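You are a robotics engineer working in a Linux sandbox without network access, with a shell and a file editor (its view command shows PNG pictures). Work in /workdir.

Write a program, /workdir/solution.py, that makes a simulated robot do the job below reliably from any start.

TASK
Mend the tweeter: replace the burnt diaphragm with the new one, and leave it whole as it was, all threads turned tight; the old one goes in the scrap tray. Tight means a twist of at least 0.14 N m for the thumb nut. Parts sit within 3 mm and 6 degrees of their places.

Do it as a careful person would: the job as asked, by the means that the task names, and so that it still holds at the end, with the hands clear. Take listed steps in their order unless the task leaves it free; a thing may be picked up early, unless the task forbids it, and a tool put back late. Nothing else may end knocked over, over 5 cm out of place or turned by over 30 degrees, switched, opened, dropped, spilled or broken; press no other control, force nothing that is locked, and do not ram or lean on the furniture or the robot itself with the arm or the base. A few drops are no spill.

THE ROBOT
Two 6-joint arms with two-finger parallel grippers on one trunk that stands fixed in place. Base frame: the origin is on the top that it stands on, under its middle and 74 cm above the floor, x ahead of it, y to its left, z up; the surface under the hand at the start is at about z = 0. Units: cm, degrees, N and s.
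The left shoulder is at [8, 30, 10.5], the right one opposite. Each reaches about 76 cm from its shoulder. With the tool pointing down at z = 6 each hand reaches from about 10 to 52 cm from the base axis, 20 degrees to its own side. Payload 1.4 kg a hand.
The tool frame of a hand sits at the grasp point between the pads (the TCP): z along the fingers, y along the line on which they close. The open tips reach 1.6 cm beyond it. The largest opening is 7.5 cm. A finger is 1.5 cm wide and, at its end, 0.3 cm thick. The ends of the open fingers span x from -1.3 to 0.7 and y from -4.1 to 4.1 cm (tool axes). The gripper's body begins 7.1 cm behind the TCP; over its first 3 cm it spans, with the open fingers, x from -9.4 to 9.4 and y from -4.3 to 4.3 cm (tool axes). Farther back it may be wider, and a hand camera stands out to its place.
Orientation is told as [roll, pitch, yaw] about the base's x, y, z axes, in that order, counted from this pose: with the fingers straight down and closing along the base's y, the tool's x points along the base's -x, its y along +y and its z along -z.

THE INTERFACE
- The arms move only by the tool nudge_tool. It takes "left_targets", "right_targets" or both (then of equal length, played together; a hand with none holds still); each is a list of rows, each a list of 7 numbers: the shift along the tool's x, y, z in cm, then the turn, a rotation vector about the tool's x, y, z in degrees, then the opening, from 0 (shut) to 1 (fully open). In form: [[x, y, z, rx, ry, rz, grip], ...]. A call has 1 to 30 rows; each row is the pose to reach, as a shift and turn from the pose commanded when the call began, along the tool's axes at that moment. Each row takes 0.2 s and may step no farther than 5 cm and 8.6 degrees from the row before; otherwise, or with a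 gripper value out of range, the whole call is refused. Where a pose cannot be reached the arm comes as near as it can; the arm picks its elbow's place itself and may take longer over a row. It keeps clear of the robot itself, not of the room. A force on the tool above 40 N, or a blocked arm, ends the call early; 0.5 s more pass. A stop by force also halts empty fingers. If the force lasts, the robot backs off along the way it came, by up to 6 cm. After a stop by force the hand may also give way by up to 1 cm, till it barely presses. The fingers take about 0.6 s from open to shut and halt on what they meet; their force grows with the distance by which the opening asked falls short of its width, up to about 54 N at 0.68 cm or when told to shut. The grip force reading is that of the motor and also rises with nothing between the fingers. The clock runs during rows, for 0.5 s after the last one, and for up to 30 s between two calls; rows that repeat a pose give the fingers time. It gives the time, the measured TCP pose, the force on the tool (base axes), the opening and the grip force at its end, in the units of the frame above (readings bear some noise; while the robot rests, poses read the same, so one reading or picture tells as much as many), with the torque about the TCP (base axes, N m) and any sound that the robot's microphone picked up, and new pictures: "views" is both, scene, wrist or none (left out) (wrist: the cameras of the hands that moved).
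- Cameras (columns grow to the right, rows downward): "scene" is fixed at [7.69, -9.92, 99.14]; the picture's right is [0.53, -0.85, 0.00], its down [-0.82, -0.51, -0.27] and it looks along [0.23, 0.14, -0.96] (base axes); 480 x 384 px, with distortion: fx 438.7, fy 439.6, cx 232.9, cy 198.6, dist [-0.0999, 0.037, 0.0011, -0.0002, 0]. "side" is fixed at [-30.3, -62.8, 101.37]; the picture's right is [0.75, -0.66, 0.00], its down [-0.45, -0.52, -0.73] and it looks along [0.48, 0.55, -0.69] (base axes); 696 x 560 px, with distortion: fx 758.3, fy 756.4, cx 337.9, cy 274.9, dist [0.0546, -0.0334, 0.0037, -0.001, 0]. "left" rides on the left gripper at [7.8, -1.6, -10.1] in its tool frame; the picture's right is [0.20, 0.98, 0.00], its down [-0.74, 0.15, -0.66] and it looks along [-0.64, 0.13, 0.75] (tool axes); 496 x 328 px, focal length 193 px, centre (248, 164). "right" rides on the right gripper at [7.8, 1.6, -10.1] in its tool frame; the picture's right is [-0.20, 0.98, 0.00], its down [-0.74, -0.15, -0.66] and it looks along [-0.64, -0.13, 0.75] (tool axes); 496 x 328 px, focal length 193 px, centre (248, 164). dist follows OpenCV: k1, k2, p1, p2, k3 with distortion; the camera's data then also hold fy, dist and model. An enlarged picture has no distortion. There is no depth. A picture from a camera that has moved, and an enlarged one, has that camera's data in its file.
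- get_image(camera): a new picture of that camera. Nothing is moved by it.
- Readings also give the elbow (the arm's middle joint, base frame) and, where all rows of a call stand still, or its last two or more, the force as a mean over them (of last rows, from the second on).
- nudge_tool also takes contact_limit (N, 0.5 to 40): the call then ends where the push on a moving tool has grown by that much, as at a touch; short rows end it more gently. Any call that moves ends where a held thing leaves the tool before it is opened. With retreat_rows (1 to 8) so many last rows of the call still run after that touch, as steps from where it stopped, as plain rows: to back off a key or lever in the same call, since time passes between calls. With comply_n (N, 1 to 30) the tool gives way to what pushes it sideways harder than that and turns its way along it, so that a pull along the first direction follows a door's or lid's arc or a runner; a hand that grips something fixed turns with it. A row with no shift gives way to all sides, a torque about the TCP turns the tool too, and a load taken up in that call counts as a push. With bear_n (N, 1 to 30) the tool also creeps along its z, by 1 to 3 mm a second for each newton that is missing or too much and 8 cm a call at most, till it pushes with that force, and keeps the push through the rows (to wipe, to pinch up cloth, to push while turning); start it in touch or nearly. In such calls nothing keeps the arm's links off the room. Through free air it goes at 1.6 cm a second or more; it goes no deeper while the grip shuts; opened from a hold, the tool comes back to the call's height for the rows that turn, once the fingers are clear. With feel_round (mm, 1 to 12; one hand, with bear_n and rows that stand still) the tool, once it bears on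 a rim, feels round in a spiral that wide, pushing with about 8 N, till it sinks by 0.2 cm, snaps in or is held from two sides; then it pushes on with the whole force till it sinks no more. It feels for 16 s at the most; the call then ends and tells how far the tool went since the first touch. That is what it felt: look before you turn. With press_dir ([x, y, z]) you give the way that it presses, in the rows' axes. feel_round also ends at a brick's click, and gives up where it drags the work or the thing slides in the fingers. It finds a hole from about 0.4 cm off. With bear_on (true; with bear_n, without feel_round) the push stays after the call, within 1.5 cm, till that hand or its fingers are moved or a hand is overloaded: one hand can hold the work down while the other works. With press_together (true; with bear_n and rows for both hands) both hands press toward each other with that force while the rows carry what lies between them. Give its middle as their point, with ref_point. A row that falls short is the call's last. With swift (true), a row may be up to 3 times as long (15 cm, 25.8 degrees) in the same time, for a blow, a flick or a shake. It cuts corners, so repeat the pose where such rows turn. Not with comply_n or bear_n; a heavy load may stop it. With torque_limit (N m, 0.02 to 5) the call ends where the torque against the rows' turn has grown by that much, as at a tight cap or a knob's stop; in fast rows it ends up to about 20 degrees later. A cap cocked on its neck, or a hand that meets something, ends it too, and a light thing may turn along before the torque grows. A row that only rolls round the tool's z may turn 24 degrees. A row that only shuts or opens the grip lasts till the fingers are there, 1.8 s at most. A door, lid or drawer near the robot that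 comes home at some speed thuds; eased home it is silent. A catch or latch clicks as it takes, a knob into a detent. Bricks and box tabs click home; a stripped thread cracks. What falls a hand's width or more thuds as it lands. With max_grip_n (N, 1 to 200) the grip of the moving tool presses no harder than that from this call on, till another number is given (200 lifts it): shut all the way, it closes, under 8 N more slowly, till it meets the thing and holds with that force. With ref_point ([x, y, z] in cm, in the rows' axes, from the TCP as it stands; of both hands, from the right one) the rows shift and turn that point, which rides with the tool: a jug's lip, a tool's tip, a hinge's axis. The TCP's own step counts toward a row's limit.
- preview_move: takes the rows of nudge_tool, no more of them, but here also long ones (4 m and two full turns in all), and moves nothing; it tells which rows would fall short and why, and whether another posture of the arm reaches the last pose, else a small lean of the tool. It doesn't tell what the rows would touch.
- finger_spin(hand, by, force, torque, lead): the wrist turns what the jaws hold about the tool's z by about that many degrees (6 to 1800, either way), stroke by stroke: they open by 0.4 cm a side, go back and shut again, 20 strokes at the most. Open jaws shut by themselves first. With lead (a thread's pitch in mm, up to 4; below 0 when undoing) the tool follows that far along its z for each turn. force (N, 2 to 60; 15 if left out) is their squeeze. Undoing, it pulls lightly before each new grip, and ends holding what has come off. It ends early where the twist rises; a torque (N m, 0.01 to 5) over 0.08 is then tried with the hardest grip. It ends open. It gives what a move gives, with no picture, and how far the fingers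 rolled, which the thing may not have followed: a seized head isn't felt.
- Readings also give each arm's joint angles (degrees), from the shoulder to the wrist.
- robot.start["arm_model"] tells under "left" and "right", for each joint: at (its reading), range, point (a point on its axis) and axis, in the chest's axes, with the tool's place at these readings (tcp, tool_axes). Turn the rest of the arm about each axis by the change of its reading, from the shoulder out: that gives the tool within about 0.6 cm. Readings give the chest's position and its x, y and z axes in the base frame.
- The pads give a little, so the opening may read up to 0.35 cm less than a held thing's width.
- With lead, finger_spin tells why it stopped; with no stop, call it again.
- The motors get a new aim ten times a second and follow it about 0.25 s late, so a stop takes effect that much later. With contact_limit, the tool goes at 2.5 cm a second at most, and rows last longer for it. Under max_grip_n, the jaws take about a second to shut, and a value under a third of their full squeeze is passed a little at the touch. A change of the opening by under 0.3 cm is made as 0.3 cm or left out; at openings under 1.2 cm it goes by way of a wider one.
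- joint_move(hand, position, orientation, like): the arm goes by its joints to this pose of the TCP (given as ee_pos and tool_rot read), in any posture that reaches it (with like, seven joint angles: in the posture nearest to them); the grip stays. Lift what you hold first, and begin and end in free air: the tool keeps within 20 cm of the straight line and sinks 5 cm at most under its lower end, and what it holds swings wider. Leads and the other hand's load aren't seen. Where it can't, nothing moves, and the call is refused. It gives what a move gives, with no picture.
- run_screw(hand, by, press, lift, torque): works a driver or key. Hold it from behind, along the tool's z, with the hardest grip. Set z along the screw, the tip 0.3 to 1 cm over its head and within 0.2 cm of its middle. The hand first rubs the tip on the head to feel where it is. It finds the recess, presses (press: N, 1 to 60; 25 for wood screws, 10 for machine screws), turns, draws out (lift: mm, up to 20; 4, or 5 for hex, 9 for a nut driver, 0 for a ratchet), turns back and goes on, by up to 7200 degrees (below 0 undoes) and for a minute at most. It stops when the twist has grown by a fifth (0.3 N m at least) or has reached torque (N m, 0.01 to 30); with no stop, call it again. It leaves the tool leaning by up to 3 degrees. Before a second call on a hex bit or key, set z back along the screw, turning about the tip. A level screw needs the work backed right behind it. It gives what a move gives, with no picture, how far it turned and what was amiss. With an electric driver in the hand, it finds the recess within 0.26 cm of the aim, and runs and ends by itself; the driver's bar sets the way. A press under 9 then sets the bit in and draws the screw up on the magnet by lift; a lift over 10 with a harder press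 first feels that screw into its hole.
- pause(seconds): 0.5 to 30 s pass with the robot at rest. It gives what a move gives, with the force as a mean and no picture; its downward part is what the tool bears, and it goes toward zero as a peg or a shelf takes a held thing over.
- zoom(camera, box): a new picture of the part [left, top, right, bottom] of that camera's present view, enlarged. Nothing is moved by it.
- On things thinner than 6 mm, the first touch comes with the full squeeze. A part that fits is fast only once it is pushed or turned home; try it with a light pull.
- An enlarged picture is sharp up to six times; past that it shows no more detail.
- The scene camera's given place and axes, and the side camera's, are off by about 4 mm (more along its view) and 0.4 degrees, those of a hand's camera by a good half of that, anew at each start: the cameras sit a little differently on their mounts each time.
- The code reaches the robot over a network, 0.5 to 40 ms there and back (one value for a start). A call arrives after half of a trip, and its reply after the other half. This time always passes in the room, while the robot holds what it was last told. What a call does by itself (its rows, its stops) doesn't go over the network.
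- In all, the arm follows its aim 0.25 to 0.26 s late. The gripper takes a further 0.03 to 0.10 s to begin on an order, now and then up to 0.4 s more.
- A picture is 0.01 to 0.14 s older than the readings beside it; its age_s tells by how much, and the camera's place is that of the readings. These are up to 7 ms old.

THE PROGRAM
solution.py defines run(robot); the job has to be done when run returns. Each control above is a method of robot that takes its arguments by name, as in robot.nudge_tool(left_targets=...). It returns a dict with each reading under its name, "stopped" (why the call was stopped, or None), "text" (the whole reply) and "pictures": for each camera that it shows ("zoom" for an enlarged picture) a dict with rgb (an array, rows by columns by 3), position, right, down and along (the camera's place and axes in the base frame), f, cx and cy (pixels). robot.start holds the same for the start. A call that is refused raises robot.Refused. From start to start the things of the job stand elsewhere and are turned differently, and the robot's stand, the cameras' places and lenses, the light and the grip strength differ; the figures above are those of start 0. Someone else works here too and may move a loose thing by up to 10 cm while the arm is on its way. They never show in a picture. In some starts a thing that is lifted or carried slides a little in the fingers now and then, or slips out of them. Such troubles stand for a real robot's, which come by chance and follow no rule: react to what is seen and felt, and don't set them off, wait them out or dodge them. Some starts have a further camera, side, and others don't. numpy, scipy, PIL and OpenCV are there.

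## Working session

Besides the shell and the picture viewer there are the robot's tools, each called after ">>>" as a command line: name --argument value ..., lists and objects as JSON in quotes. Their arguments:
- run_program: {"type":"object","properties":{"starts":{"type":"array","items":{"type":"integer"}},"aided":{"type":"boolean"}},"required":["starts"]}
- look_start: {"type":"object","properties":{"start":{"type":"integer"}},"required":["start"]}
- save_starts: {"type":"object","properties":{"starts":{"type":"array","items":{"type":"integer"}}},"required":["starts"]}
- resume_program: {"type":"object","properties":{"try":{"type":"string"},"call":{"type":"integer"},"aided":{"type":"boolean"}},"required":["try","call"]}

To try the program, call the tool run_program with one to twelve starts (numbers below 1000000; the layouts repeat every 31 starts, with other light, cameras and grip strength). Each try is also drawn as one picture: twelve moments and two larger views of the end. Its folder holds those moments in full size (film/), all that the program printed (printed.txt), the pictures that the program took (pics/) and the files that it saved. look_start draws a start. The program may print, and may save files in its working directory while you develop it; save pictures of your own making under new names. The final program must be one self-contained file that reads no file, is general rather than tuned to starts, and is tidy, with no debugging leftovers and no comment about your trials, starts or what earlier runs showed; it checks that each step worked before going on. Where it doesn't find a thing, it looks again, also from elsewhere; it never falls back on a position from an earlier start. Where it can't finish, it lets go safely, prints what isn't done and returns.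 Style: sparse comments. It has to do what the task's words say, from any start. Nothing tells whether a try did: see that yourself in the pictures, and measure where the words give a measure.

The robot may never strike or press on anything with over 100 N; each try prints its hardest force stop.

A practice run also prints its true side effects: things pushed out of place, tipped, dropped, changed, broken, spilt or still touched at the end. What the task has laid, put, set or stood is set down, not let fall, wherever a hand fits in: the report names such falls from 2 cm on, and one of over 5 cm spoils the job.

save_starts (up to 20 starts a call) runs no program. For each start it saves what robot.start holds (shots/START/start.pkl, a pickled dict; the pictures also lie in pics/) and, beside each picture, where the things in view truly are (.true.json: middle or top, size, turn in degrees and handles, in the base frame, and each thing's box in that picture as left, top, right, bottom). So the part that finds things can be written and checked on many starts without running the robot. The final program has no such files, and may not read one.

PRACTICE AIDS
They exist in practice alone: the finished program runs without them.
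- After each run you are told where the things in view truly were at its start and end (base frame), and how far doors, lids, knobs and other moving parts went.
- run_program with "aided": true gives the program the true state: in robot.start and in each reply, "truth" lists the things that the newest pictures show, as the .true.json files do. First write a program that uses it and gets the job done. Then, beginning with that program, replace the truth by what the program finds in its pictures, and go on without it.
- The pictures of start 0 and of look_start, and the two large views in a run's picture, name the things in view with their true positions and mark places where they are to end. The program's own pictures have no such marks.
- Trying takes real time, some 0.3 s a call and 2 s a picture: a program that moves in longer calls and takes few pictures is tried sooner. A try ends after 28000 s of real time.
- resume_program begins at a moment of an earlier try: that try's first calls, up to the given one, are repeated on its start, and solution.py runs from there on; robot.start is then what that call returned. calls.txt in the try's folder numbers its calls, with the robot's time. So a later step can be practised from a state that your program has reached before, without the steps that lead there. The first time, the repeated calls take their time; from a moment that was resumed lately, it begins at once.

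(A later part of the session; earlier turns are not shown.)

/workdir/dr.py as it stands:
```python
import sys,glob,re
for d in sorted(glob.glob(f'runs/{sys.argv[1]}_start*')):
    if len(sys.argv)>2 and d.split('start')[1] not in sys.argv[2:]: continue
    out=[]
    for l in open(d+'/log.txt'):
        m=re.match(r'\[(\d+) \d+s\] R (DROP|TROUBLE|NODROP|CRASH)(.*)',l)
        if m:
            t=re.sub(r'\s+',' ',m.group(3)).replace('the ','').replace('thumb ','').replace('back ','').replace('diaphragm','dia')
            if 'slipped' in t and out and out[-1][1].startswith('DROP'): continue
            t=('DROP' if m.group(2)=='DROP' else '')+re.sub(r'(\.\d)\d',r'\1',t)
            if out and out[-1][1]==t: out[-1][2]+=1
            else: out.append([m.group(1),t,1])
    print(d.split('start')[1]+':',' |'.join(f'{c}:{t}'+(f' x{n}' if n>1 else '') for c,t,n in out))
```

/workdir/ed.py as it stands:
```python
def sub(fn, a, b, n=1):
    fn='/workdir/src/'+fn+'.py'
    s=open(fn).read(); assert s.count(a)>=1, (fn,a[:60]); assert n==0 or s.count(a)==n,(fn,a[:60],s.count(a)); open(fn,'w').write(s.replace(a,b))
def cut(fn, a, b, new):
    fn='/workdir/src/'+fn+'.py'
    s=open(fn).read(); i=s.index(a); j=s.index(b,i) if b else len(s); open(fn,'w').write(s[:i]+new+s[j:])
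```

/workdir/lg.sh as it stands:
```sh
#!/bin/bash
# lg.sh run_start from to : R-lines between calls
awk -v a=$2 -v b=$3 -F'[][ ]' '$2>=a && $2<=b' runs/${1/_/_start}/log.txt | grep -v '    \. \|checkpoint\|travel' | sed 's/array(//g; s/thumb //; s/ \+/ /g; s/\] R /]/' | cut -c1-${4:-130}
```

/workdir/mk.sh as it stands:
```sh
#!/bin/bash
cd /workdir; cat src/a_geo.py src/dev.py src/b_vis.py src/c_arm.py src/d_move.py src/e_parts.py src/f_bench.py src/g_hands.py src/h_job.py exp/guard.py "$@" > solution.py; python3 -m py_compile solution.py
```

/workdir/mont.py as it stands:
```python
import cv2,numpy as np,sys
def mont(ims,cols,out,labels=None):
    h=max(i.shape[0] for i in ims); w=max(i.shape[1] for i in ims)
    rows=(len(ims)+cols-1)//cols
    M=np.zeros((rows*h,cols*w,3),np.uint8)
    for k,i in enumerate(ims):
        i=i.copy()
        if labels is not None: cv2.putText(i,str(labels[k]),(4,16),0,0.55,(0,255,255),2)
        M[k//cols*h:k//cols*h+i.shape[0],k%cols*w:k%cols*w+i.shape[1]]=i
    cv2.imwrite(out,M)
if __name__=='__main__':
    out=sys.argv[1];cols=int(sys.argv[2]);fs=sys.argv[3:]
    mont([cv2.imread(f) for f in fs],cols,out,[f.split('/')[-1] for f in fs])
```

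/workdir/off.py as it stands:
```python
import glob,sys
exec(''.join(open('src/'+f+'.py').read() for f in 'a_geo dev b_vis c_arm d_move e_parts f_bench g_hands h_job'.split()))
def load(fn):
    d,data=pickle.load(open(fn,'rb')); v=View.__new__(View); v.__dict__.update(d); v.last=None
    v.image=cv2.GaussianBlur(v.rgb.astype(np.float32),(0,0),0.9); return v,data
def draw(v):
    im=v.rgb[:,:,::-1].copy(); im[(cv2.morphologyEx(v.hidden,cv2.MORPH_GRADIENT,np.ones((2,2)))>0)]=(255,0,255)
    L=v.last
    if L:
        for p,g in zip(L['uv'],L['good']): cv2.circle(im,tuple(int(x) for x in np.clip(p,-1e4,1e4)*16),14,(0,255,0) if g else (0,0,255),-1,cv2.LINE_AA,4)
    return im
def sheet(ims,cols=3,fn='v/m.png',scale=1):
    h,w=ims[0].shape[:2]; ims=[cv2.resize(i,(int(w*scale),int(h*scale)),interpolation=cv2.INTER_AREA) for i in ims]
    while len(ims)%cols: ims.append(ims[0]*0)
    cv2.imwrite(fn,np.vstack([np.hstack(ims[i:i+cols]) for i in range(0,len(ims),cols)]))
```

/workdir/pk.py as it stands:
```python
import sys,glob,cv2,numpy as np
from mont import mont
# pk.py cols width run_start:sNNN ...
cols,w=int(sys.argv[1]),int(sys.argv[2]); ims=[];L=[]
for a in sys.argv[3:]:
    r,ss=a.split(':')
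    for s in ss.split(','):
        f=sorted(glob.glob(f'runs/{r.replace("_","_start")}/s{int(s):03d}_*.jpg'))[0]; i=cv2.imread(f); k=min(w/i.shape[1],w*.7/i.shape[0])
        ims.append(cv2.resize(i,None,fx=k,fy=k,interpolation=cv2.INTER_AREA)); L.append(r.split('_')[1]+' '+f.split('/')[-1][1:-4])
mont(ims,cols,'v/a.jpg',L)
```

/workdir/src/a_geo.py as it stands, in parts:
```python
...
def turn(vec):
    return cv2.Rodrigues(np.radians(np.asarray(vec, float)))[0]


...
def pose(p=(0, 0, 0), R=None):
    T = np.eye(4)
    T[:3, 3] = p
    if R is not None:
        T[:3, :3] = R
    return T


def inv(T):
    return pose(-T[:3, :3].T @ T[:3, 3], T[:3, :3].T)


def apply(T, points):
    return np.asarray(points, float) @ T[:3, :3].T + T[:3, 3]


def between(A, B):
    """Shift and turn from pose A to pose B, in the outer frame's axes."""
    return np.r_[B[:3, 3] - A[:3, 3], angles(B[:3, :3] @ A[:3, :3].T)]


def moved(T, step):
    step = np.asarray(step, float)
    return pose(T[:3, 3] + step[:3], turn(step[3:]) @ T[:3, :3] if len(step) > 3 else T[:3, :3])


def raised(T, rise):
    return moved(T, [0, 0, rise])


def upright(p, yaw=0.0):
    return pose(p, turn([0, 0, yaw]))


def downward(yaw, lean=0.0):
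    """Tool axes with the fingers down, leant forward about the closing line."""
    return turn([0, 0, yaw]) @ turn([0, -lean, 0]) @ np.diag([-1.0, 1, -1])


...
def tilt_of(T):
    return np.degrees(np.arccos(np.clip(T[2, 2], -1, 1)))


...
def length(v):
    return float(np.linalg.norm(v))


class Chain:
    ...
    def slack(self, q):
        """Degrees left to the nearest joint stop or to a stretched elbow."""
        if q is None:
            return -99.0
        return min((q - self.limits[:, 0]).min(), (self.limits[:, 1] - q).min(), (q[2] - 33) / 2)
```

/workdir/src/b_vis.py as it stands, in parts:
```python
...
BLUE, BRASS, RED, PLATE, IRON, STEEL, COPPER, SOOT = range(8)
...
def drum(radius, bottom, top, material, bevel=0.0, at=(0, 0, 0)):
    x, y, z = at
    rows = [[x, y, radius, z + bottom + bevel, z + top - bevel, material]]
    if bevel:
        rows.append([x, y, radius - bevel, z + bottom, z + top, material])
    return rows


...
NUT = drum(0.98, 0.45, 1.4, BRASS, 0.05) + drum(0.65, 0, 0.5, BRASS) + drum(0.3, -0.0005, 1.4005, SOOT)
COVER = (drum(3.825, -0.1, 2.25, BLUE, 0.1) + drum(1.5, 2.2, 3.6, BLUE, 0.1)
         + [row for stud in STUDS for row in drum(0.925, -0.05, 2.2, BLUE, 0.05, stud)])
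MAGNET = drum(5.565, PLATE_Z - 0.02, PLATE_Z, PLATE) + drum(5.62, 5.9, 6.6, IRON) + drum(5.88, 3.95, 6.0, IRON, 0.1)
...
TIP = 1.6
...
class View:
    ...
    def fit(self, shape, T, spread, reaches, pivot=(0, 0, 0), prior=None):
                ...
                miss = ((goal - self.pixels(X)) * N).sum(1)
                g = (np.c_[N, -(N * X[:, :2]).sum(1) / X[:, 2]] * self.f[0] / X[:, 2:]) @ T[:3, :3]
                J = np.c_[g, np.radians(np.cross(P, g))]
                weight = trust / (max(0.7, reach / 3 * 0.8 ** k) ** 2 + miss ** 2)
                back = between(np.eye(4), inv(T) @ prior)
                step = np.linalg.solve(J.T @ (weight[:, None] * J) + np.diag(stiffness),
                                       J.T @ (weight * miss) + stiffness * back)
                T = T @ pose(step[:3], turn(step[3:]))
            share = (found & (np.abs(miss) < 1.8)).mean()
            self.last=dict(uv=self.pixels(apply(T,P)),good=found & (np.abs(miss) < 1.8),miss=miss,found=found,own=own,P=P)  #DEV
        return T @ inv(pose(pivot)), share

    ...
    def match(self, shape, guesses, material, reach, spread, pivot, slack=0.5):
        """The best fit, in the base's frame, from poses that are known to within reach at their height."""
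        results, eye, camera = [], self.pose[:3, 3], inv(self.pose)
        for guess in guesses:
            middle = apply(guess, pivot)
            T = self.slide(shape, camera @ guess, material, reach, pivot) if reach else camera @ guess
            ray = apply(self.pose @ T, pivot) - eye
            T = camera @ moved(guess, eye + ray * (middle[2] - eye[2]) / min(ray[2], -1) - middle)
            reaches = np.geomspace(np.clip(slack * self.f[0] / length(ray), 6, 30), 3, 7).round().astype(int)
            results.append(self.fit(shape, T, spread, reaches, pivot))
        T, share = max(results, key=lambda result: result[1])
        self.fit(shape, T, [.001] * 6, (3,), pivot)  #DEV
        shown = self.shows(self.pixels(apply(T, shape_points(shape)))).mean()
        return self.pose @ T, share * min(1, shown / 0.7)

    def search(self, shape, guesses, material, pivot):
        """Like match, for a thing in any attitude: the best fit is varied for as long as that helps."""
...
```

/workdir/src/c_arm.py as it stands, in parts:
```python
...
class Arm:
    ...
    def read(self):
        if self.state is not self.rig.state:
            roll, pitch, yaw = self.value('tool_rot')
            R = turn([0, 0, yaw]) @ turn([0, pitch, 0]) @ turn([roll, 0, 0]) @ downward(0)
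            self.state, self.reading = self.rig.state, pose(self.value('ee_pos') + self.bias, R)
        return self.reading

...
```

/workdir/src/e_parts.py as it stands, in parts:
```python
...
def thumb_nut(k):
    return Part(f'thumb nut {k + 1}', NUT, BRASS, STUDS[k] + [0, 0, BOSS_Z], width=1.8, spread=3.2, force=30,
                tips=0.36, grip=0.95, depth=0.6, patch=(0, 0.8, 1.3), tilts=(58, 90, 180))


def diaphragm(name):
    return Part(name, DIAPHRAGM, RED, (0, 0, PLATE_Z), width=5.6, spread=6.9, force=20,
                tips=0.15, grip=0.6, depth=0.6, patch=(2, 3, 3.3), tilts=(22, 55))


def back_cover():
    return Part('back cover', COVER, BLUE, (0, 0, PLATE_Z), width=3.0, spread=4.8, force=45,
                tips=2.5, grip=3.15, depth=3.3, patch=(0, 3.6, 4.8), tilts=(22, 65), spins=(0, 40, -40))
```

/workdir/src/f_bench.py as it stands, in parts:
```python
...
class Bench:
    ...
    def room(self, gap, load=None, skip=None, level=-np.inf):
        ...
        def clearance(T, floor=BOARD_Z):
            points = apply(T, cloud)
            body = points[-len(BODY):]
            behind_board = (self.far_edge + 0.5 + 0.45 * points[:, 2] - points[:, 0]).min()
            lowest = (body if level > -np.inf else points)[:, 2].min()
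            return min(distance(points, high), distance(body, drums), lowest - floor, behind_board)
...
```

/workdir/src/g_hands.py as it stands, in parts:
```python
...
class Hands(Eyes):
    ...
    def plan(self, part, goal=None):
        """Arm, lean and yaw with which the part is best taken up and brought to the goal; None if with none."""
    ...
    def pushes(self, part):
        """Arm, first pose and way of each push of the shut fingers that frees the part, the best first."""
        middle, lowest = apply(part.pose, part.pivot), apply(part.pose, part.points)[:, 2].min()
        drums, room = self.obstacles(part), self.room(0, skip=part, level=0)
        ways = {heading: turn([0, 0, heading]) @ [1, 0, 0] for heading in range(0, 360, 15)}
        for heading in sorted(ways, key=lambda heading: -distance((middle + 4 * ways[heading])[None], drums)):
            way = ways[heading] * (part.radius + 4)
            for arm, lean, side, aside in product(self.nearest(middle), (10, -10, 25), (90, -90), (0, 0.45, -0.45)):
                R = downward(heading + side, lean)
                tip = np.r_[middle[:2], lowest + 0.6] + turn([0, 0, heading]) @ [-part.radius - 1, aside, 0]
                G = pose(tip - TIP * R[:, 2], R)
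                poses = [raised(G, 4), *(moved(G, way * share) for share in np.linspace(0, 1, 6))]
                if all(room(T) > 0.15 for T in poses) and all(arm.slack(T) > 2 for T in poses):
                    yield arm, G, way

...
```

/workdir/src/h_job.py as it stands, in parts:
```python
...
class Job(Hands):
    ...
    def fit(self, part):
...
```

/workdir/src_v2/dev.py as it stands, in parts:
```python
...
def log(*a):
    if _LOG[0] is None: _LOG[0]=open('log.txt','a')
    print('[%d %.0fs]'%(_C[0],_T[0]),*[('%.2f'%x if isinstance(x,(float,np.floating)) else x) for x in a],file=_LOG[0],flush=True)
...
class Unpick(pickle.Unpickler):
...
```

```bash
cd /workdir && cat > t.py <<'E'
from off import *
job,_,_=Unpick(open('runs/022_start101/cp_s_635.pkl','rb')).load()
part=n=job.nuts[0]; self=job
middle, lowest = apply(part.pose, part.pivot), apply(part.pose, part.points)[:, 2].min(); print(middle-job.tweeter[:3,3],lowest)
room=self.room(0, skip=part, level=0)
for heading,side in ((90,-90),(105,-90),(-75,90)):
  way=turn([0,0,heading])@[5,0,0]
  for lean in (-10,-25):
    for aside in (.45,-.45):
        R = downward(heading + side, lean)
        tip = np.r_[middle[:2], lowest + 0.6] + turn([0, 0, heading]) @ [-part.radius - 1, aside, 0]
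        G = pose(tip - TIP * R[:, 2], R)
        poses = [raised(G, 4), *(moved(G, way * share) for share in np.linspace(0, 1, 6))]
        print(heading,lean,aside,np.array([room(T) for T in poses]),[np.round([a.slack(T) for T in poses[:3:2]]) for a in job.arms])
E
python3 t.py
```

```text
[6.03 1.84 1.92] 0.9395195127064441
90 -10 0.45 [-0.6  -0.86 -0.83 -0.63 -0.25  0.06 -0.01] [array([-3.,  8.]), array([-99.,  -7.])]
90 -10 -0.45 [ 0.04 -0.14 -0.14 -0.14 -0.14 -0.14 -0.14] [array([-7.,  6.]), array([-99., -99.])]
90 -25 0.45 [-0.56 -1.71 -1.71 -1.71 -1.71 -1.71 -1.71] [array([-99., -99.]), array([-99., -99.])]
90 -25 -0.45 [-0.81 -2.61 -2.61 -2.61 -2.61 -2.61 -2.61] [array([-99., -99.]), array([-99., -99.])]
105 -10 0.45 [-0.29 -0.57 -0.57 -0.59 -0.51 -0.25  0.1 ] [array([ 1., 12.]), array([-99., -99.])]
105 -10 -0.45 [ 0.36 -1.44 -1.18 -0.92 -0.66 -0.4  -0.14] [array([-0., 11.]), array([-99., -99.])]
105 -25 0.45 [-1.1  -2.9  -2.64 -2.38 -2.12 -1.86 -1.6 ] [array([-99.,  -6.]), array([-99., -99.])]
105 -25 -0.45 [-1.97 -3.77 -3.51 -3.25 -2.99 -2.73 -2.47] [array([-99., -10.]), array([-99., -99.])]
-75 -10 0.45 [ 0.59 -0.41 -0.67 -0.93 -1.19 -1.45 -1.71] [array([ 6., 14.]), array([-99., -99.])]
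-75 -10 -0.45 [-0.26 -0.26 -0.52 -0.59 -0.57 -0.58 -0.84] [array([ 8., 15.]), array([-99., -99.])]
-75 -25 0.45 [-0.94 -2.74 -3.   -3.26 -3.52 -3.78 -4.04] [array([-12.,  -4.]), array([-99., -99.])]
-75 -25 -0.45 [-0.12 -1.87 -2.13 -2.39 -2.65 -2.91 -3.17] [array([-9., -2.]), array([-99., -99.])]
```

```bash
cd /workdir && python3 - <<'E'
import json,glob,numpy as np
o=[]
for d in sorted(glob.glob('shots/*')):
    fs=glob.glob(d+'/pics/*scene.true.json')+glob.glob(d+'/*scene*.true.json')
    J=json.load(open(fs[0])); J=J if isinstance(J,list) else J.get('things',J)
    L=[t for t in J if 'leaflet' in t['name']]; M=[t for t in J if 'magnet' in t['name']]
    if L and M: o.append([*np.subtract(L[0]['centre'],M[0]['centre'])[:2],L[0]['yaw'],*L[0]['size']]); l=L[0]
print(l); o=np.array(o); print(o.min(0),o.max(0))
E
python3 - <<'E'
import cv2
i=cv2.imread('/workdir/runs/022_start101/pics/000_scene.png'); cv2.imwrite('/workdir/v/a.jpg',i)
E
```

```text
{'name': 'tweeter leaflet', 'centre': [57.0, -0.3, 13.3], 'size': [42.0, 19.3, 26.5], 'yaw': -88.0, 'tilt': 0, 'foot_top_z': [0.0, 26.5], 'box': [58, 77, 248, 273]}
[ 24.8  -3.  -93.   42.   19.3  26.5] [ 26.7   3.2 -88.   42.   19.3  26.5]
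```

View /workdir/v/a.jpg

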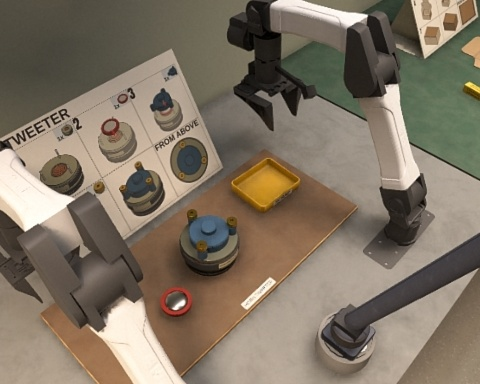

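```bash
cd /workdir && python3 - <<'E'
from ed import *
sub('f_bench',"self.far_edge + 0.5 + 0.45 * points[:, 2]","self.far_edge + 0.8 + 0.55 * points[:, 2]")
sub('g_hands',"(10, -10, 25), (90, -90), (0, 0.45, -0.45)","(10, -5, 25, -15), (90, -90), (0, 0.5, -0.5)")
sub('g_hands',"""                poses = [raised(G, 4), *(moved(G, way * share) for share in np.linspace(0, 1, 6))]
                if all(room(T) > 0.15 for T in poses) and all(arm.slack(T) > 2 for T in poses):""","""                poses = [moved(G, way * share) for share in np.linspace(0, 1, 6)]
                if all(room(T) > 0.15 for T in [*poses, raised(G, 3)]) and all(arm.slack(T) > 3 for T in poses):""")
E
cat > t.py <<'E'
from off import *
job,_,_=Unpick(open('runs/022_start101/cp_s_635.pkl','rb')).load()
n=job.nuts[0]; P=n.pose; c=job.tweeter
for ang in range(0,360,45):
    n.pose=c@upright([0,0,0],ang)@inv(c)@P; t=time.time(); p=job.plan(n)
    a,G,w=next(job.pushes(n),[None]*3)
    if a is None: print(ang,p,'none'); continue
    m=apply(n.pose,n.pivot)-c[:3,3]; n.pose=moved(n.pose,w*.65); q=job.plan(n)
    print(ang,p and p[1:],a.side,m,w,'%.1f'%(time.time()-t),q and q[1])
E
python3 t.py
```

```text
0 None left [6.03 1.84 1.92] [-1.29  4.81  0.  ] 2.3 -20
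45 None left [2.96 5.56 1.92] [ 4.81 -1.29  0.  ] 2.0 -10
90 None none
135 None right [-5.56  2.96  1.92] [1.29 4.81 0.  ] 1.9 None
180 None left [-6.03 -1.84  1.92] [-2.49  4.31  0.  ] 2.2 -10
225 None left [-2.96 -5.56  1.92] [-4.81  1.29  0.  ] 2.2 40
270 None right [ 1.84 -6.03  1.92] [-4.31 -2.49  0.  ] 1.9 -10
315 None right [ 5.56 -2.96  1.92] [-1.29 -4.81  0.  ] 2.1 None
```

```bash
cd /workdir && ./mk.sh exp/drop.py; timeout 500 python3 mock.py 23 2>&1 | tail -1;  rm -f s[0-9][0-9][0-9]_*.jpg s[0-9][0-9][0-9]_*.pkl log.txt
```

```text
23 The tweeter is mended.;    short 0 t 368 cpu 26 l10 l30 l10 l10 l10 l10 l10 ['[-7.7 11.   1.2]'] [['-77.00', '77.00']]
```

>>> run_program --starts '[125,129,136,141,146,147,149,153]'

```text
start 125: the program ran to its end; ended at 1139 s after 739 calls; force stops 0; side effects: none; picture: runs/023_start125/film.png
truly, at the start (base frame, cm): new diaphragm middle [30.5, 17.6, 2.1], turned 124.0 degrees; back cover middle [32.0, 2.5, 8.5], turned -90.0 degrees; thumb nut middle [28.9, -1.5, 9.6], turned -90.0 degrees; thumb nut middle [35.8, 2.5, 9.6], turned -90.0 degrees; thumb nut middle [28.9, 6.5, 9.6], turned -90.0 degrees; scrap tray top [35.2, -19.0, 1.5], turned -93.0 degrees; scrap tray middle [35.2, -19.0, 2.4], turned -93.0 degrees; tweeter leaflet middle [56.8, 5.6, 13.3], turned -89.0 degrees; tweeter magnet middle [31.2, 2.5, 5.6], turned -90.0 degrees; brown job board middle [30.7, 2.5, 1.0], turned -90.0 degrees
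truly, at the end (base frame, cm): back cover middle [32.0, 2.5, 8.5], turned -90.0 degrees; thumb nut middle [28.9, -1.5, 9.6], turned -63.0 degrees; thumb nut middle [35.8, 2.5, 9.6], turned -59.0 degrees; thumb nut middle [28.9, 6.5, 9.6], turned 15.0 degrees; burnt diaphragm middle [35.8, -18.9, 2.5], turned -78.0 degrees; scrap tray top [35.2, -19.0, 1.5], turned -93.0 degrees; valve carton middle [16.2, -90.8, 1.2], turned -10.0 degrees; scrap tray middle [35.2, -19.0, 2.4], turned -93.0 degrees
4 troubles; The tweeter is mended.

start 129: the program ran to its end; ended at 1184 s after 767 calls; force stops 0; side effects: none; picture: runs/023_start129/film.png
truly, at the start (base frame, cm): new diaphragm middle [25.9, 20.0, 2.1], turned -116.0 degrees; back cover middle [32.0, 2.5, 8.5], turned -90.0 degrees; thumb nut middle [28.9, -1.5, 9.6], turned -90.0 degrees; thumb nut middle [35.8, 2.5, 9.6], turned -90.0 degrees; thumb nut middle [28.9, 6.5, 9.6], turned -90.0 degrees; scrap tray top [35.2, -19.0, 1.5], turned -93.0 degrees; scrap tray middle [35.2, -19.0, 2.4], turned -93.0 degrees; tweeter magnet middle [31.2, 2.5, 5.6], turned -90.0 degrees; brown job board middle [30.7, 2.5, 1.0], turned -90.0 degrees; tweeter leaflet middle [56.0, 2.5, 13.3], turned -90.0 degrees
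truly, at the end (base frame, cm): back cover middle [32.1, 2.5, 8.5], turned -90.0 degrees; thumb nut middle [28.9, -1.5, 9.6], turned -156.0 degrees; thumb nut middle [35.8, 2.5, 9.6], turned 17.0 degrees; thumb nut middle [28.9, 6.5, 9.6], turned -115.0 degrees; burnt diaphragm middle [35.9, -18.8, 2.5], turned -77.0 degrees; scrap tray top [35.2, -19.0, 1.5], turned -93.0 degrees; valve carton middle [16.2, -90.8, 1.2], turned -10.0 degrees; scrap tray middle [35.2, -19.0, 2.4], turned -93.0 degrees
5 troubles; The tweeter is mended.

start 136: the program ran to its end; ended at 652 s after 356 calls; force stops 0; side effects: none; picture: runs/023_start136/film.png
truly, at the start (base frame, cm): new diaphragm middle [41.1, 25.9, 2.1], turned 41.0 degrees; back cover middle [32.0, 7.5, 8.5], turned -90.0 degrees; thumb nut middle [28.9, 3.5, 9.6], turned -90.0 degrees; thumb nut middle [35.8, 7.5, 9.6], turned -90.0 degrees; thumb nut middle [28.9, 11.5, 9.6], turned -90.0 degrees; scrap tray top [35.2, -14.0, 1.5], turned -93.0 degrees; scrap tray middle [35.2, -14.0, 2.4], turned -93.0 degrees; tweeter magnet middle [31.2, 7.5, 5.6], turned -90.0 degrees; tweeter leaflet middle [56.9, 10.3, 13.3], turned -90.0 degrees; brown job board middle [30.7, 7.5, 1.0], turned -90.0 degrees
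truly, at the end (base frame, cm): new diaphragm middle [41.1, 25.9, 2.1], turned 41.0 degrees; back cover middle [32.0, 7.5, 8.5], turned -90.0 degrees; thumb nut middle [22.5, 1.9, 1.8], turned -137.0 degrees; thumb nut middle [34.6, 8.3, 9.8], turned 81.0 degrees; thumb nut middle [32.4, 19.2, 1.8], turned -116.0 degrees; scrap tray top [35.2, -14.0, 1.5], turned -93.0 degrees; valve carton middle [16.2, -85.8, 1.2], turned -10.0 degrees
13 troubles; Not done: the burnt diaphragm is not in the scrap tray; the new diaphragm is not in place; the thumb

start 141: the program ran to its end; ended at 1260 s after 810 calls; force stops 0; side effects: none; picture: runs/023_start141/film.png
truly, at the start (base frame, cm): new diaphragm middle [34.8, 15.2, 2.1], turned 98.0 degrees; back cover middle [32.0, 2.5, 8.5], turned -90.0 degrees; thumb nut middle [28.9, -1.5, 9.6], turned -90.0 degrees; thumb nut middle [35.8, 2.5, 9.6], turned -90.0 degrees; thumb nut middle [28.9, 6.5, 9.6], turned -90.0 degrees; scrap tray top [35.2, -19.0, 1.5], turned -93.0 degrees; scrap tray middle [35.2, -19.0, 2.4], turned -93.0 degrees; tweeter magnet middle [31.2, 2.5, 5.6], turned -90.0 degrees; brown job board middle [30.7, 2.5, 1.0], turned -90.0 degrees; tweeter leaflet middle [56.0, 2.5, 13.3], turned -90.0 degrees
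truly, at the end (base frame, cm): back cover middle [32.1, 2.5, 8.5], turned -90.0 degrees; thumb nut middle [28.9, -1.5, 9.6], turned -161.0 degrees; thumb nut middle [35.8, 2.5, 9.6], turned -164.0 degrees; thumb nut middle [29.0, 6.5, 9.6], turned 178.0 degrees; burnt diaphragm middle [35.8, -19.0, 2.5], turned -164.0 degrees; scrap tray top [35.2, -19.0, 1.5], turned -93.0 degrees; valve carton middle [16.2, -90.8, 1.2], turned -10.0 degrees; scrap tray middle [35.2, -19.0, 2.4], turned -93.0 degrees
9 troubles; The tweeter is mended.

start 146: the program ran to its end; ended at 1073 s after 659 calls; force stops 0; side effects: none; picture: runs/023_start146/film.png
truly, at the start (base frame, cm): new diaphragm middle [19.5, 0.7, 2.1], turned -88.0 degrees; back cover middle [32.0, 7.5, 8.5], turned -90.0 degrees; thumb nut middle [28.9, 3.5, 9.6], turned -90.0 degrees; thumb nut middle [35.8, 7.5, 9.6], turned -90.0 degrees; thumb nut middle [28.9, 11.5, 9.6], turned -90.0 degrees; scrap tray top [35.2, -14.0, 1.5], turned -93.0 degrees; scrap tray middle [35.2, -14.0, 2.4], turned -93.0 degrees; tweeter magnet middle [31.2, 7.5, 5.6], turned -90.0 degrees; brown job board middle [30.7, 7.5, 1.0], turned -90.0 degrees; tweeter leaflet middle [56.0, 7.5, 13.3], turned -90.0 degrees
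truly, at the end (base frame, cm): back cover middle [32.0, 7.5, 8.5], turned -91.0 degrees; thumb nut middle [28.9, 3.5, 9.6], turned 145.0 degrees; thumb nut middle [35.8, 7.5, 9.6], turned -71.0 degrees; thumb nut middle [28.9, 11.5, 9.6], turned -27.0 degrees; burnt diaphragm middle [35.6, -14.3, 2.5], turned -114.0 degrees; scrap tray top [35.2, -14.0, 1.5], turned -93.0 degrees; valve carton middle [16.2, -85.8, 1.2], turned -10.0 degrees; brown mailer left inner wall middle [4.7, -95.7, 0.2], turned to -0.0 degrees (shut 90.0, open 0.0)
truly, parts that move: brown mailer left inner wall turns from 90 (shut) to 0 (open) degrees: -0 at the start, -0 to -0 on the way, -0 at the end
4 troubles; The tweeter is mended.

start 147: the program ran to its end; ended at 1295 s after 816 calls; force stops 0; side effects: none; picture: runs/023_start147/film.png
truly, at the start (base frame, cm): new diaphragm middle [24.9, 7.3, 2.1], turned -138.0 degrees; back cover middle [37.0, 7.5, 8.5], turned -90.0 degrees; thumb nut middle [33.9, 3.5, 9.6], turned -90.0 degrees; thumb nut middle [40.8, 7.5, 9.6], turned -90.0 degrees; thumb nut middle [33.9, 11.5, 9.6], turned -90.0 degrees; scrap tray top [40.2, -14.0, 1.5], turned -93.0 degrees; scrap tray middle [40.2, -14.0, 2.4], turned -93.0 degrees; tweeter magnet middle [36.2, 7.5, 5.6], turned -90.0 degrees; brown job board middle [35.7, 7.5, 1.0], turned -90.0 degrees; tweeter leaflet middle [61.9, 7.5, 13.3], turned -91.0 degrees
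truly, at the end (base frame, cm): back cover middle [37.0, 7.4, 8.5], turned -90.0 degrees; thumb nut middle [33.9, 3.5, 9.6], turned -116.0 degrees; thumb nut middle [40.8, 7.5, 9.6], turned -21.0 degrees; thumb nut middle [33.9, 11.5, 9.6], turned -68.0 degrees; burnt diaphragm middle [41.0, -14.4, 2.5], turned -68.0 degrees; scrap tray top [40.2, -14.0, 1.5], turned -93.0 degrees; valve carton middle [21.2, -85.8, 1.2], turned -10.0 degrees; brown mailer left inner wall middle [9.7, -95.7, 0.2], turned to -0.0 degrees (shut 90.0, open 0.0)
truly, parts that move: brown mailer left inner wall turns from 90 (shut) to 0 (open) degrees: -0 at the start, -0 to -0 on the way, -0 at the end
6 troubles; The tweeter is mended.

start 149: the program ran to its end; ended at 1191 s after 735 calls; force stops 0; side effects: none; picture: runs/023_start149/film.png
truly, at the start (base frame, cm): new diaphragm middle [37.6, 20.9, 2.1], turned -74.0 degrees; back cover middle [37.0, 7.5, 8.5], turned -90.0 degrees; thumb nut middle [33.9, 3.5, 9.6], turned -90.0 degrees; thumb nut middle [40.8, 7.5, 9.6], turned -90.0 degrees; thumb nut middle [33.9, 11.5, 9.6], turned -90.0 degrees; scrap tray top [40.2, -14.0, 1.5], turned -93.0 degrees; scrap tray middle [40.2, -14.0, 2.4], turned -93.0 degrees; tweeter magnet middle [36.2, 7.5, 5.6], turned -90.0 degrees; brown job board middle [35.7, 7.5, 1.0], turned -90.0 degrees; tweeter leaflet middle [62.0, 6.3, 13.3], turned -93.0 degrees
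truly, at the end (base frame, cm): back cover middle [37.0, 7.5, 8.5], turned -90.0 degrees; thumb nut middle [33.9, 3.5, 9.6], turned 156.0 degrees; thumb nut middle [40.8, 7.5, 9.6], turned 79.0 degrees; thumb nut middle [33.9, 11.5, 9.6], turned 74.0 degrees; burnt diaphragm middle [40.7, -14.0, 2.5], turned -164.0 degrees; scrap tray top [40.2, -14.0, 1.5], turned -93.0 degrees; valve carton middle [21.2, -85.8, 1.2], turned -10.0 degrees; brown mailer left inner wall middle [9.7, -95.7, 0.2], turned to -0.0 degrees (shut 90.0, open 0.0)
truly, parts that move: brown mailer left inner wall turns from 90 (shut) to 0 (open) degrees: -0 at the start, -0 to -0 on the way, -0 at the end
5 troubles; The tweeter is mended.

start 153: the program ran to its end; ended at 1328 s after 899 calls; force stops 0; side effects: none; picture: runs/023_start153/film.png
truly, at the start (base frame, cm): new diaphragm middle [44.9, 6.9, 2.1], turned 38.0 degrees; back cover middle [37.0, -7.5, 8.5], turned -90.0 degrees; thumb nut middle [33.9, -11.5, 9.6], turned -90.0 degrees; thumb nut middle [40.8, -7.5, 9.6], turned -90.0 degrees; thumb nut middle [33.9, -3.5, 9.6], turned -90.0 degrees; scrap tray top [40.2, -29.0, 1.5], turned -93.0 degrees; scrap tray middle [40.2, -29.0, 2.4], turned -93.0 degrees; tweeter magnet middle [36.2, -7.5, 5.6], turned -90.0 degrees; brown job board middle [35.7, -7.5, 1.0], turned -90.0 degrees; tweeter leaflet middle [62.7, -10.5, 13.3], turned -90.0 degrees
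truly, at the end (base frame, cm): new diaphragm middle [29.9, 1.7, 2.1], turned 150.0 degrees; back cover middle [28.0, -16.7, 2.9], turned -95.0 degrees; thumb nut middle [28.0, -3.9, 2.0], turned -44.0 degrees; thumb nut middle [43.8, -12.5, 1.8], turned -69.0 degrees; thumb nut middle [25.1, 12.1, 1.8], turned 4.0 degrees; burnt diaphragm middle [41.1, -29.0, 2.5], turned -12.0 degrees; scrap tray top [40.2, -29.0, 1.5], turned -93.0 degrees; scrap tray middle [40.2, -29.0, 2.4], turned -93.0 degrees
13 troubles; Not done: the new diaphragm is not in place; the back cover is not in place; the thumb nut 1 is not
```

```bash
cd /workdir && python3 dr.py 023; ./lg.sh 023_136 170 230 120| grep -v 'patches\|stroke'
```

```text
125: 68:DROP nut 2 12 19 [ 5.0 10.4 11.6 ] |259:DROP new dia 5 16 [-0.4 13.3 12.1] |321:DROP cover 5 14 [-6.1 6.5 10.9] |491:DROP nut 2 7 13 [ 0.0 5.4 11.6]
129: 72:DROP nut 2 5 56 [-4.1 4.2 11.7] |95: nut 2 is not where it was |226:DROP nut 1 2 23 [ 4.4 0.4 11.5] |328:DROP new dia 4 18 [-5.7 17.3 11.3] |620:DROP nut 3 0 14 [-9.5 5.9 2.6]
136: 166:DROP nut 1 4 25 [ 4.0 0.3 11.6] |184: nut 1 is not where it was x12
141: 71:DROP nut 2 2 28 [-2.4 4.8 11.7] |90: nut 2 is not where it was x2 |240:DROP cover 3 15 [-1.4 3.3 12.3] |289:DROP burnt dia 11 18 [ 4.3 -18.0 10.6] |327: burnt dia is not where it was |369:DROP new dia 6 15 [ 2.8 9.1 10.8 ] |561: nut 2 is not where it was x2
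146: 69:DROP nut 2 3 21 [-2.3 4.3 11.6] |212:DROP burnt dia 2 17 [ 0.9 -1.8 10.9] |264:DROP new dia 6 18 [-9.2 -5.8 12.2] |327:DROP cover 6 16 [ 6.3 8.6 11.3]
147: 73:DROP nut 2 12 21 [ 0.9 9.7 11.6] |337:DROP nut 1 6 12 [ 6.2 2.2 11.1] |357: nut 1 is not where it was |416: hand is blocked |425: no hand could take nut 1 where it lay |653:DROP nut 3 4 12 [-6.4 -6.0 8.5]
149: 70:DROP nut 2 1 24 [-2.3 3.9 11.6 ] |202:DROP nut 1 7 26 [ 4.8 -1.4 11.7] |256:DROP cover 2 15 [-0.7 1.5 12.0] |271:DROP fake tray -8.2 0.8 |302:DROP burnt dia 2 19 [-0.1 -0.0 11.8] |332: hand cannot reach into scrap tray
153: 72:DROP nut 3 2 25 [-1.8 -4.7 11.6 ] |106: hand is blocked |121: nut 3 is not where it was |186:DROP nut 2 7 23 [-3.6 4.0 11.7] |281:DROP nut 1 6 15 [ 7.6 -4.7 11.5] |322:DROP fake tray 7.5 3.6 |335: scrap tray is not where it was |390:DROP new dia 8 15 [ 3.7 4.3 11.0] |525: new dia does not enter its seat x3 |781: new dia slipped out of fingers |887: new dia does not enter its seat
[170 357s]TROUBLE the nut 1 slipped out of the fingers
[175 364s]find nut 1 0.91 [34.47 7.58 9.67] 90.68 s039_find
[176 364s]exam nut 1 0.94 [-0.17 0.11 0.32 0.01 0.49 -0.06] s040_ex
[177 366s]plan nut 1 left 40 37.50
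[180 370s]exam nut 1 0.77 [ 0.07 -0.11 0.01 -0.28 -2.06 -1.02] s041_ex
[182 372s]exam nut 1 0.59 [ 0.15 -0.03 -0.11 -0.16 -1.37 -1.04] s042_ex
[184 373s]exam nut 1 0.25 [ 3.44 1.67 -0.17 0.19 1.05 1.3 ] s043_ex
[184 373s]TROUBLE the nut 1 is not where it was
[188 380s]find nut 1 0.91 [34.39 7.95 9.97] 91.00 s044_find
[189 380s]exam nut 1 0.81 [ 0. 0.03 0.04 -0.14 -1.66 1.77] s045_ex
[190 384s]plan nut 1 left 40 37.50
[193 390s]exam nut 1 0.77 [-0.09 -0.4 0.01 0.05 -0.33 -2.8 ] s046_ex
[195 392s]exam nut 1 0.59 [ 0.22 0.01 -0.14 -0.02 -0.37 -0.81] s047_ex
[197 393s]exam nut 1 0.19 [ 3.95 1.72 -0.29 0.33 2.27 2.2 ] s048_ex
[197 393s]TROUBLE the nut 1 is not where it was
[201 398s]find nut 1 0.95 [34.53 7.8 9.9 ] 89.70 s049_find
[202 398s]exam nut 1 0.90 [-0.02 -0.01 0.02 -0.1 -0.49 -0.54] s050_ex
[203 400s]plan nut 1 right 40 -52.50
[208 415s]exam nut 1 0.86 [-0.24 -0.45 0.15 -0.38 -2.75 -1.02] s051_ex
[211 418s]exam nut 1 0.67 [-0.01 0.03 0.01 -0.04 -0.53 0.03] s052_ex
[215 421s]exam nut 1 0.51 [ 0.47 -0.1 -0.29 2.28 13.76 -2.64] s053_ex
[215 421s]TROUBLE the nut 1 is not where it was
[221 437s]find nut 1 0.98 [34.41 7.63 9.81] 90.89 s054_find
[222 437s]exam nut 1 0.91 [-0.1 0.07 0.18 -0.06 0.28 0.49] s055_ex
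[223 439s]plan nut 1 left 40 37.50
[226 444s]exam nut 1 0.77 [ 0.02 -0.12 0.04 -0.18 -1.51 -0.87] s056_ex
[228 446s]exam nut 1 0.60 [ 0.2 0.03 -0.14 -0.16 -1.43 -0.72] s057_ex
```

```bash
cd /workdir && ./lg.sh 023_153 390 470 120| grep -v 'patches\|stroke\|sight'; ./lg.sh 023_129 72 96 90| grep  'find\|exam\|plan';  ./lg.sh 023_141 71 92 90| grep  'find\|exam\|plan'
```

```text
[390 669s]inhand new diaphragm 0.93 [ 0.09 -0.14 0.07 0.29 0.23 -0. ] s111_held
[390 669s]DROP new diaphragm 8 15 [ 3.77 4.36 11.08]
[394 679s]TROUBLE the new diaphragm slipped out of the fingers
[404 694s]find new diaphragm 0.99 [43.1 0.89 2.41] 0.20 s118_find
[405 694s]exam new diaphragm 0.99 [-0.02 0.01 0.03 0.18 0.35 -0. ] s119_ex
[406 696s]plan new diaphragm left 25 -67.50
[409 703s]exam new diaphragm 0.70 [ 0.1 -0.09 -0.37 6.3 -1.55 -0.04] s120_ex
[411 705s]exam new diaphragm 0.68 [-0.17 -0.05 0.08 0.09 0.55 0.01] s121_ex
[413 706s]exam new diaphragm 0.65 [ 0.01 0.04 0.05 -0.73 -0.03 -0.1 ] s122_ex
[413 706s]took new diaphragm [-0.05 -0.03 -0.05 0.81 -0.15 -0.26]
[416 709s]inhand new diaphragm 0.64 [-0.1 -0.2 -0.13 -1.77 -0.59 -0.09] s123_held
[418 713s]TROUBLE the new diaphragm slipped out of the fingers
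[429 730s]find new diaphragm 1.00 [42.87 0.71 2.43] 0.28 s128_find
[430 730s]exam new diaphragm 0.99 [-0.01 0.02 0.01 0.37 0.32 -0.01] s129_ex
[431 732s]plan new diaphragm left 25 -67.50
[434 739s]exam new diaphragm 0.70 [ 0.01 -0.09 -0.37 6.14 -1.49 -0.03] s130_ex
[437 741s]exam new diaphragm 0.71 [-0.05 0. 0.18 0.44 0.74 0.08] s131_ex
[441 744s]exam new diaphragm 0.65 [ 0.04 0.06 0.03 -0.81 0.14 -0.02] s132_ex
[441 744s]took new diaphragm [-0.09 -0.04 -0.11 0.78 -0.02 -0.06]
[444 747s]inhand new diaphragm 0.68 [-0.09 -0.18 -0.12 -1.31 -0.5 -0.06] s133_held
[447 750s]inhand new diaphragm 0.68 [-0. -0.01 -0. -0.25 0.37 0. ] s135_held
[450 752s]inhand new diaphragm 0.60 [ 0.01 -0. -0.03 0.26 -0.62 -0. ] s137_held
[457 757s]inhand new diaphragm 0.60 [ 0. -0. 0. 0.06 -0.11 -0.01] s139_held
[458 757s]inhand new diaphragm 0.58 [ 0.01 -0.09 -0.06 -2.34 1.75 0.28] s140_held
[460 758s]above new diaphragm [-0.04 0.01 0.24 -0.06 0.25 0.02]
[463 760s]inhand new diaphragm 0.65 [ 0.02 -0.01 -0.01 0.08 -0.25 0. ] s142_held
[463 760s]enter new diaphragm [-0.08 -0.14 0.03 -0.68 -0.56 -0.21] [ 0.5 -0.3 10.6]
[467 762s]inhand new diaphragm 0.62 [-0. 0.01 0.01 -0.05 0.18 0. ] s144_held
[470 763s]inhand new diaphragm 0.67 [ 0.01 -0.01 -0.03 -0.09 -0.06 -0. ] s146_held
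[86 155s]find nut 2 0.90 [18.14 12.03 2.2 ] 55.99 s029_find
[87 155s]exam nut 2 0.71 [ 0.03 0.15 0.22 0.61 -0.15 0.44] s030_ex
[88 157s]plan nut 2 left -10 -90.00
[91 162s]exam nut 2 0.94 [ 0.04 -0.2 -0.1 -1.08 0.29 -1.03] s031_ex
[93 163s]exam nut 2 0.76 [-0.02 0.02 -0.01 -0.34 -0.31 0.09] s032_ex
[95 165s]exam nut 2 0.54 [ 0.03 0.03 0.16 2.91 -3.26 0.62] s033_ex
[85 149s]find nut 2 0.90 [28. 8.93 1.67] 177.05 s029_find
[86 149s]exam nut 2 0.88 [-0.09 0.08 0.1 -0.46 -0.12 -0.02] s030_ex
[87 151s]plan nut 2 left 40 -22.50
[90 160s]exam nut 2 0.11 [ 1.35 -6.12 0.59 1.17 1.27 -0.02] s031_ex
```

```bash
cd /workdir && python3 pk.py 4 400 023_136:39,41,42,43 023_153:118,120,122,123 023_129:31,33 023_141:29,31
```

```text
(no output)
```

View /workdir/v/a.jpg

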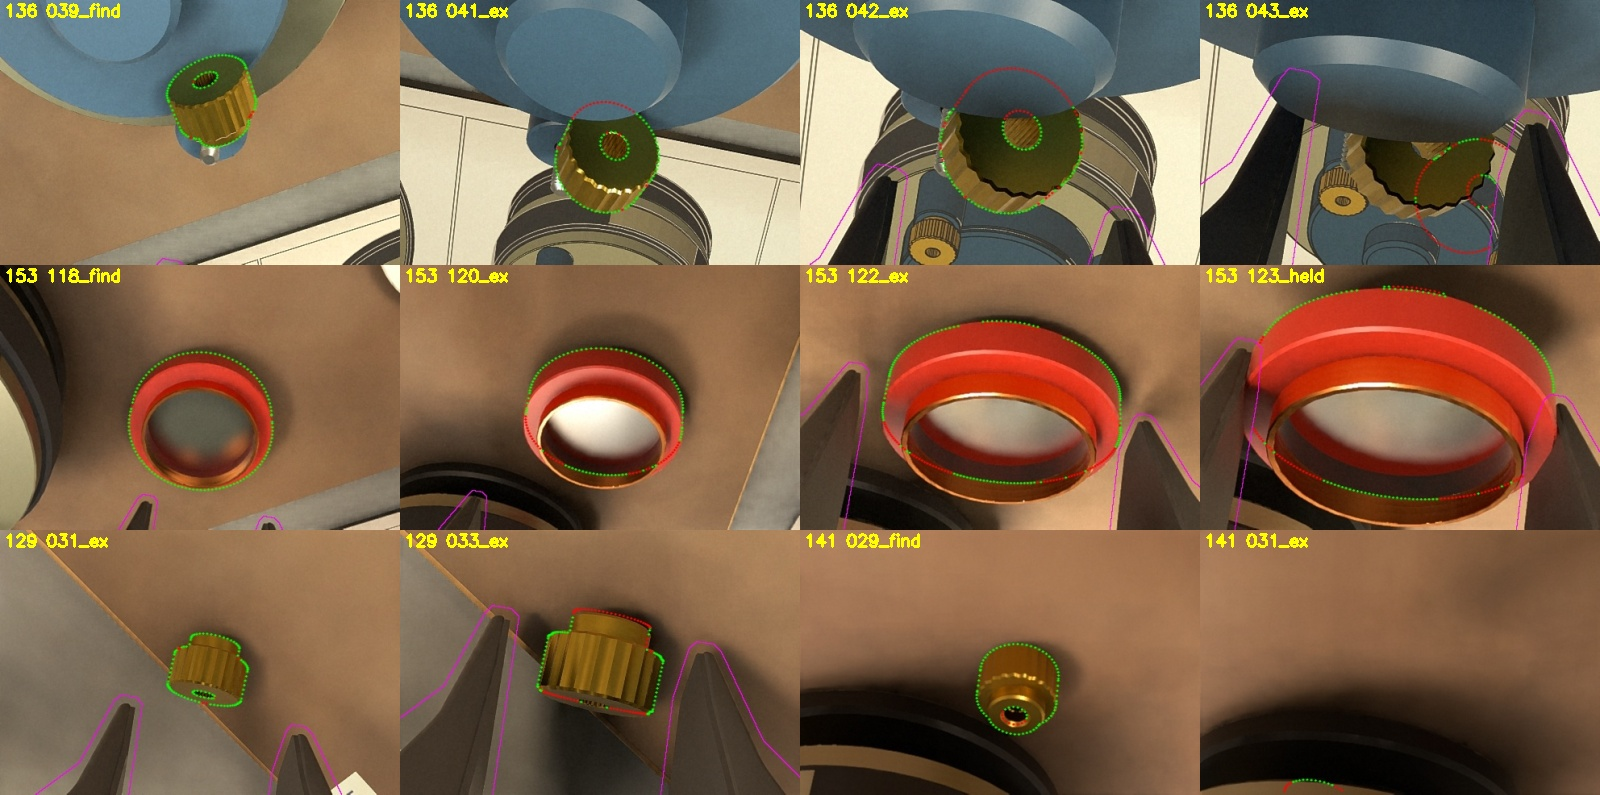

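```bash
cd /workdir
python3 - <<'E'
from ed import *
sub('b_vis',"share = (found & (np.abs(miss) < 1.8)).mean()","share = (found & (np.abs(miss) < 0.6 * reach)).mean()")
sub('b_vis',"good=found & (np.abs(miss) < 1.8)","good=found & (np.abs(miss) < .6*reach)")
sub('b_vis',"""            reaches = np.geomspace(np.clip(slack * self.f[0] / length(ray), 6, 30), 3, 7).round().astype(int)
""","""            scale = self.f[0] / length(ray)
            reaches = np.geomspace(np.clip(slack * scale, 6, 30), np.clip(0.045 * scale, 3, 6), 7).round().astype(int)
""")
sub('b_vis',"self.fit(shape, T, [.001] * 6, (3,), pivot)  #DEV","self.fit(shape, T, [.001] * 6, reaches[-1:], pivot)  #DEV")
sub('b_vis',"COVER = (drum(3.825, -0.1, 2.25, BLUE, 0.1) + drum(1.5, 2.2, 3.6, BLUE, 0.1)\n","COVER = (drum(3.825, -0.1, 2.25, BLUE, 0.1) + drum(1.5, 2.2, 3.6, BLUE, 0.1) + drum(3.15, -0.101, 0, SOOT)\n")
E
cat > t.py <<'E'
from off import *
import re
parts={'thumb':thumb_nut(0),'back':back_cover(),'burnt':diaphragm('b'),'new':diaphragm('n')}
res={}
for d in sorted(glob.glob('runs/021_*'))[:5]:
    L=open(d+'/log.txt').read()
    for f in sorted(glob.glob(d+'/s*_held.pkl')+glob.glob(d+'/s*_ex.pkl')):
        v,dat=load(f); p=parts[dat[0].split()[0]]; tag=f.split('/')[-1][:-4]
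        old=[l for l in L.split('\n') if l.endswith(tag)][0]; osh=float(re.search(r' (\d\.\d\d) \[',old).group(1))
        od=np.array(re.findall(r'\[([-\d. e+]+)\]',old)[-1].split(),float)
        if 'held' in f:
            T=v.pose@inv(dat[1])@dat[2]; seen,sh=v.match(p.shape,[T],p.material,0,[.15,.15,.15,3,3,3],p.pivot,.25)
        else:
            T=dat[1]; seen,sh=v.match(p.shape,[T],p.material,1.0,[.5,.5,.5,4,4,5],p.pivot)
        dd=between(T@pose(p.pivot),seen@pose(p.pivot))-od
        if osh>.55: res.setdefault((dat[0].split()[0],tag[5:]),[]).append([osh,sh,length(dd[:3]),length(dd[3:5])])
for k,r in res.items(): r=np.array(r); print(k,len(r),'min',r[:,:2].min(0),'mean',r.mean(0),'max',r[:,2:].max(0))
def both(f):
    v,dat=load(f); p=parts[dat[0].split()[0]]; p.last=pose(); pt=dat[1] if dat[1].ndim==1 else apply(dat[1],p.pivot); o=[]
    for t in (0,180):
        G=[pose(pt-[0,0,(t>0)*(.6 if p.material==RED else 0)],turn([t,0,0])@turn([0,0,s]))@inv(pose(p.pivot)) for s in ((0,20,40,60,80,100) if p.material==BLUE else (0,))]
        T,sh=v.search(p.shape,G,p.material,p.pivot); o.append('%.2f z%.1f t%.0f'%(sh,apply(T,p.points)[:,2].min(),tilt_of(T)))
    return '/'.join(o)
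for r,ss in (('023_start153',(118,120,122,128)),('022_start104',(101,103,105,108,110))): print(r,[both(glob.glob(f'runs/{r}/s{s:03d}_*.pkl')[0]) for s in ss])
for nm in ('new','back','burnt'):
    fs=[f for f in sorted(glob.glob('runs/02[23]_*/s*_find.pkl')) if '153' not in f and 'start104' not in f and '107' not in f and pickle.load(open(f,'rb'))[1][0].startswith(nm)]
    print(nm,[both(f) for f in fs[::max(1,len(fs)//7)]])
E
python3 t.py
```

```text
('new', 'ex') 25 min [0.88 0.88] mean [0.98 0.98 0.01 0.02] max [0.01 0.07]
('thumb', 'held') 121 min [0.69 0.73] mean [0.84 0.91 0.02 0.09] max [0.08 0.33]
('thumb', 'ex') 110 min [0.78 0.78] mean [0.88 0.88 0.01 0.16] max [0.02 0.85]
('back', 'held') 40 min [0.91 0.91] mean [0.97 0.97 0.01 0.03] max [0.06 0.13]
('back', 'ex') 25 min [0.92 0.92] mean [0.96 0.96 0.   0.  ] max [0.01 0.01]
('burnt', 'held') 10 min [0.74 0.85] mean [0.89 0.93 0.03 0.1 ] max [0.07 0.49]
('burnt', 'ex') 5 min [0.79 0.78] mean [0.92 0.92 0.01 0.18] max [0.05 0.86]
('new', 'held') 30 min [0.65 0.68] mean [0.95 0.96 0.02 0.08] max [0.09 0.33]
023_start153 ['1.00 z1.0 t0/0.99 z1.2 t180', '0.95 z1.1 t0/0.97 z1.2 t178', '0.76 z0.9 t1/0.90 z1.0 t179', '0.99 z1.0 t0/1.00 z1.2 t180']
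022_start104 ['0.99 z1.4 t0/0.86 z-0.0 t178', '0.95 z1.4 t0/0.85 z-0.0 t179', '0.91 z1.4 t0/0.20 z3.9 t166', '0.92 z1.4 t0/0.88 z-0.0 t179', '0.96 z1.4 t0/0.19 z2.7 t157']
new ['1.00 z1.1 t1/0.72 z1.3 t179', '1.00 z1.2 t0/0.67 z1.4 t180', '0.98 z1.0 t1/0.70 z1.2 t179', '1.00 z1.1 t2/0.69 z1.3 t179', '1.00 z0.9 t1/0.71 z1.1 t179', '1.00 z1.0 t1/0.70 z1.2 t179', '0.99 z1.0 t1/0.70 z1.2 t179', '1.00 z1.1 t0/0.68 z1.2 t180', '1.00 z1.2 t0/0.71 z1.8 t179', '1.00 z1.1 t1/0.69 z1.3 t179']
back ['1.00 z1.2 t0/0.21 z2.3 t174', '0.99 z0.8 t1/0.60 z-0.5 t180', '1.00 z0.9 t0/0.62 z-0.4 t180', '0.98 z1.1 t44/0.56 z1.1 t136', '0.53 z4.9 t23/0.30 z8.2 t168', '0.91 z0.9 t0/0.23 z1.5 t176', '0.99 z7.6 t4/0.63 z6.5 t176']
burnt ['1.00 z6.2 t1/0.69 z6.4 t179', '0.99 z1.4 t0/0.70 z1.5 t180', '0.99 z1.4 t0/0.69 z1.6 t180', '0.97 z1.4 t0/0.68 z1.6 t180', '1.00 z1.4 t17/0.67 z0.6 t139', '1.00 z1.3 t18/0.67 z0.7 t140', '1.00 z1.3 t2/0.63 z1.5 t178', '0.30 z2.0 t4/0.23 z1.9 t176']
```

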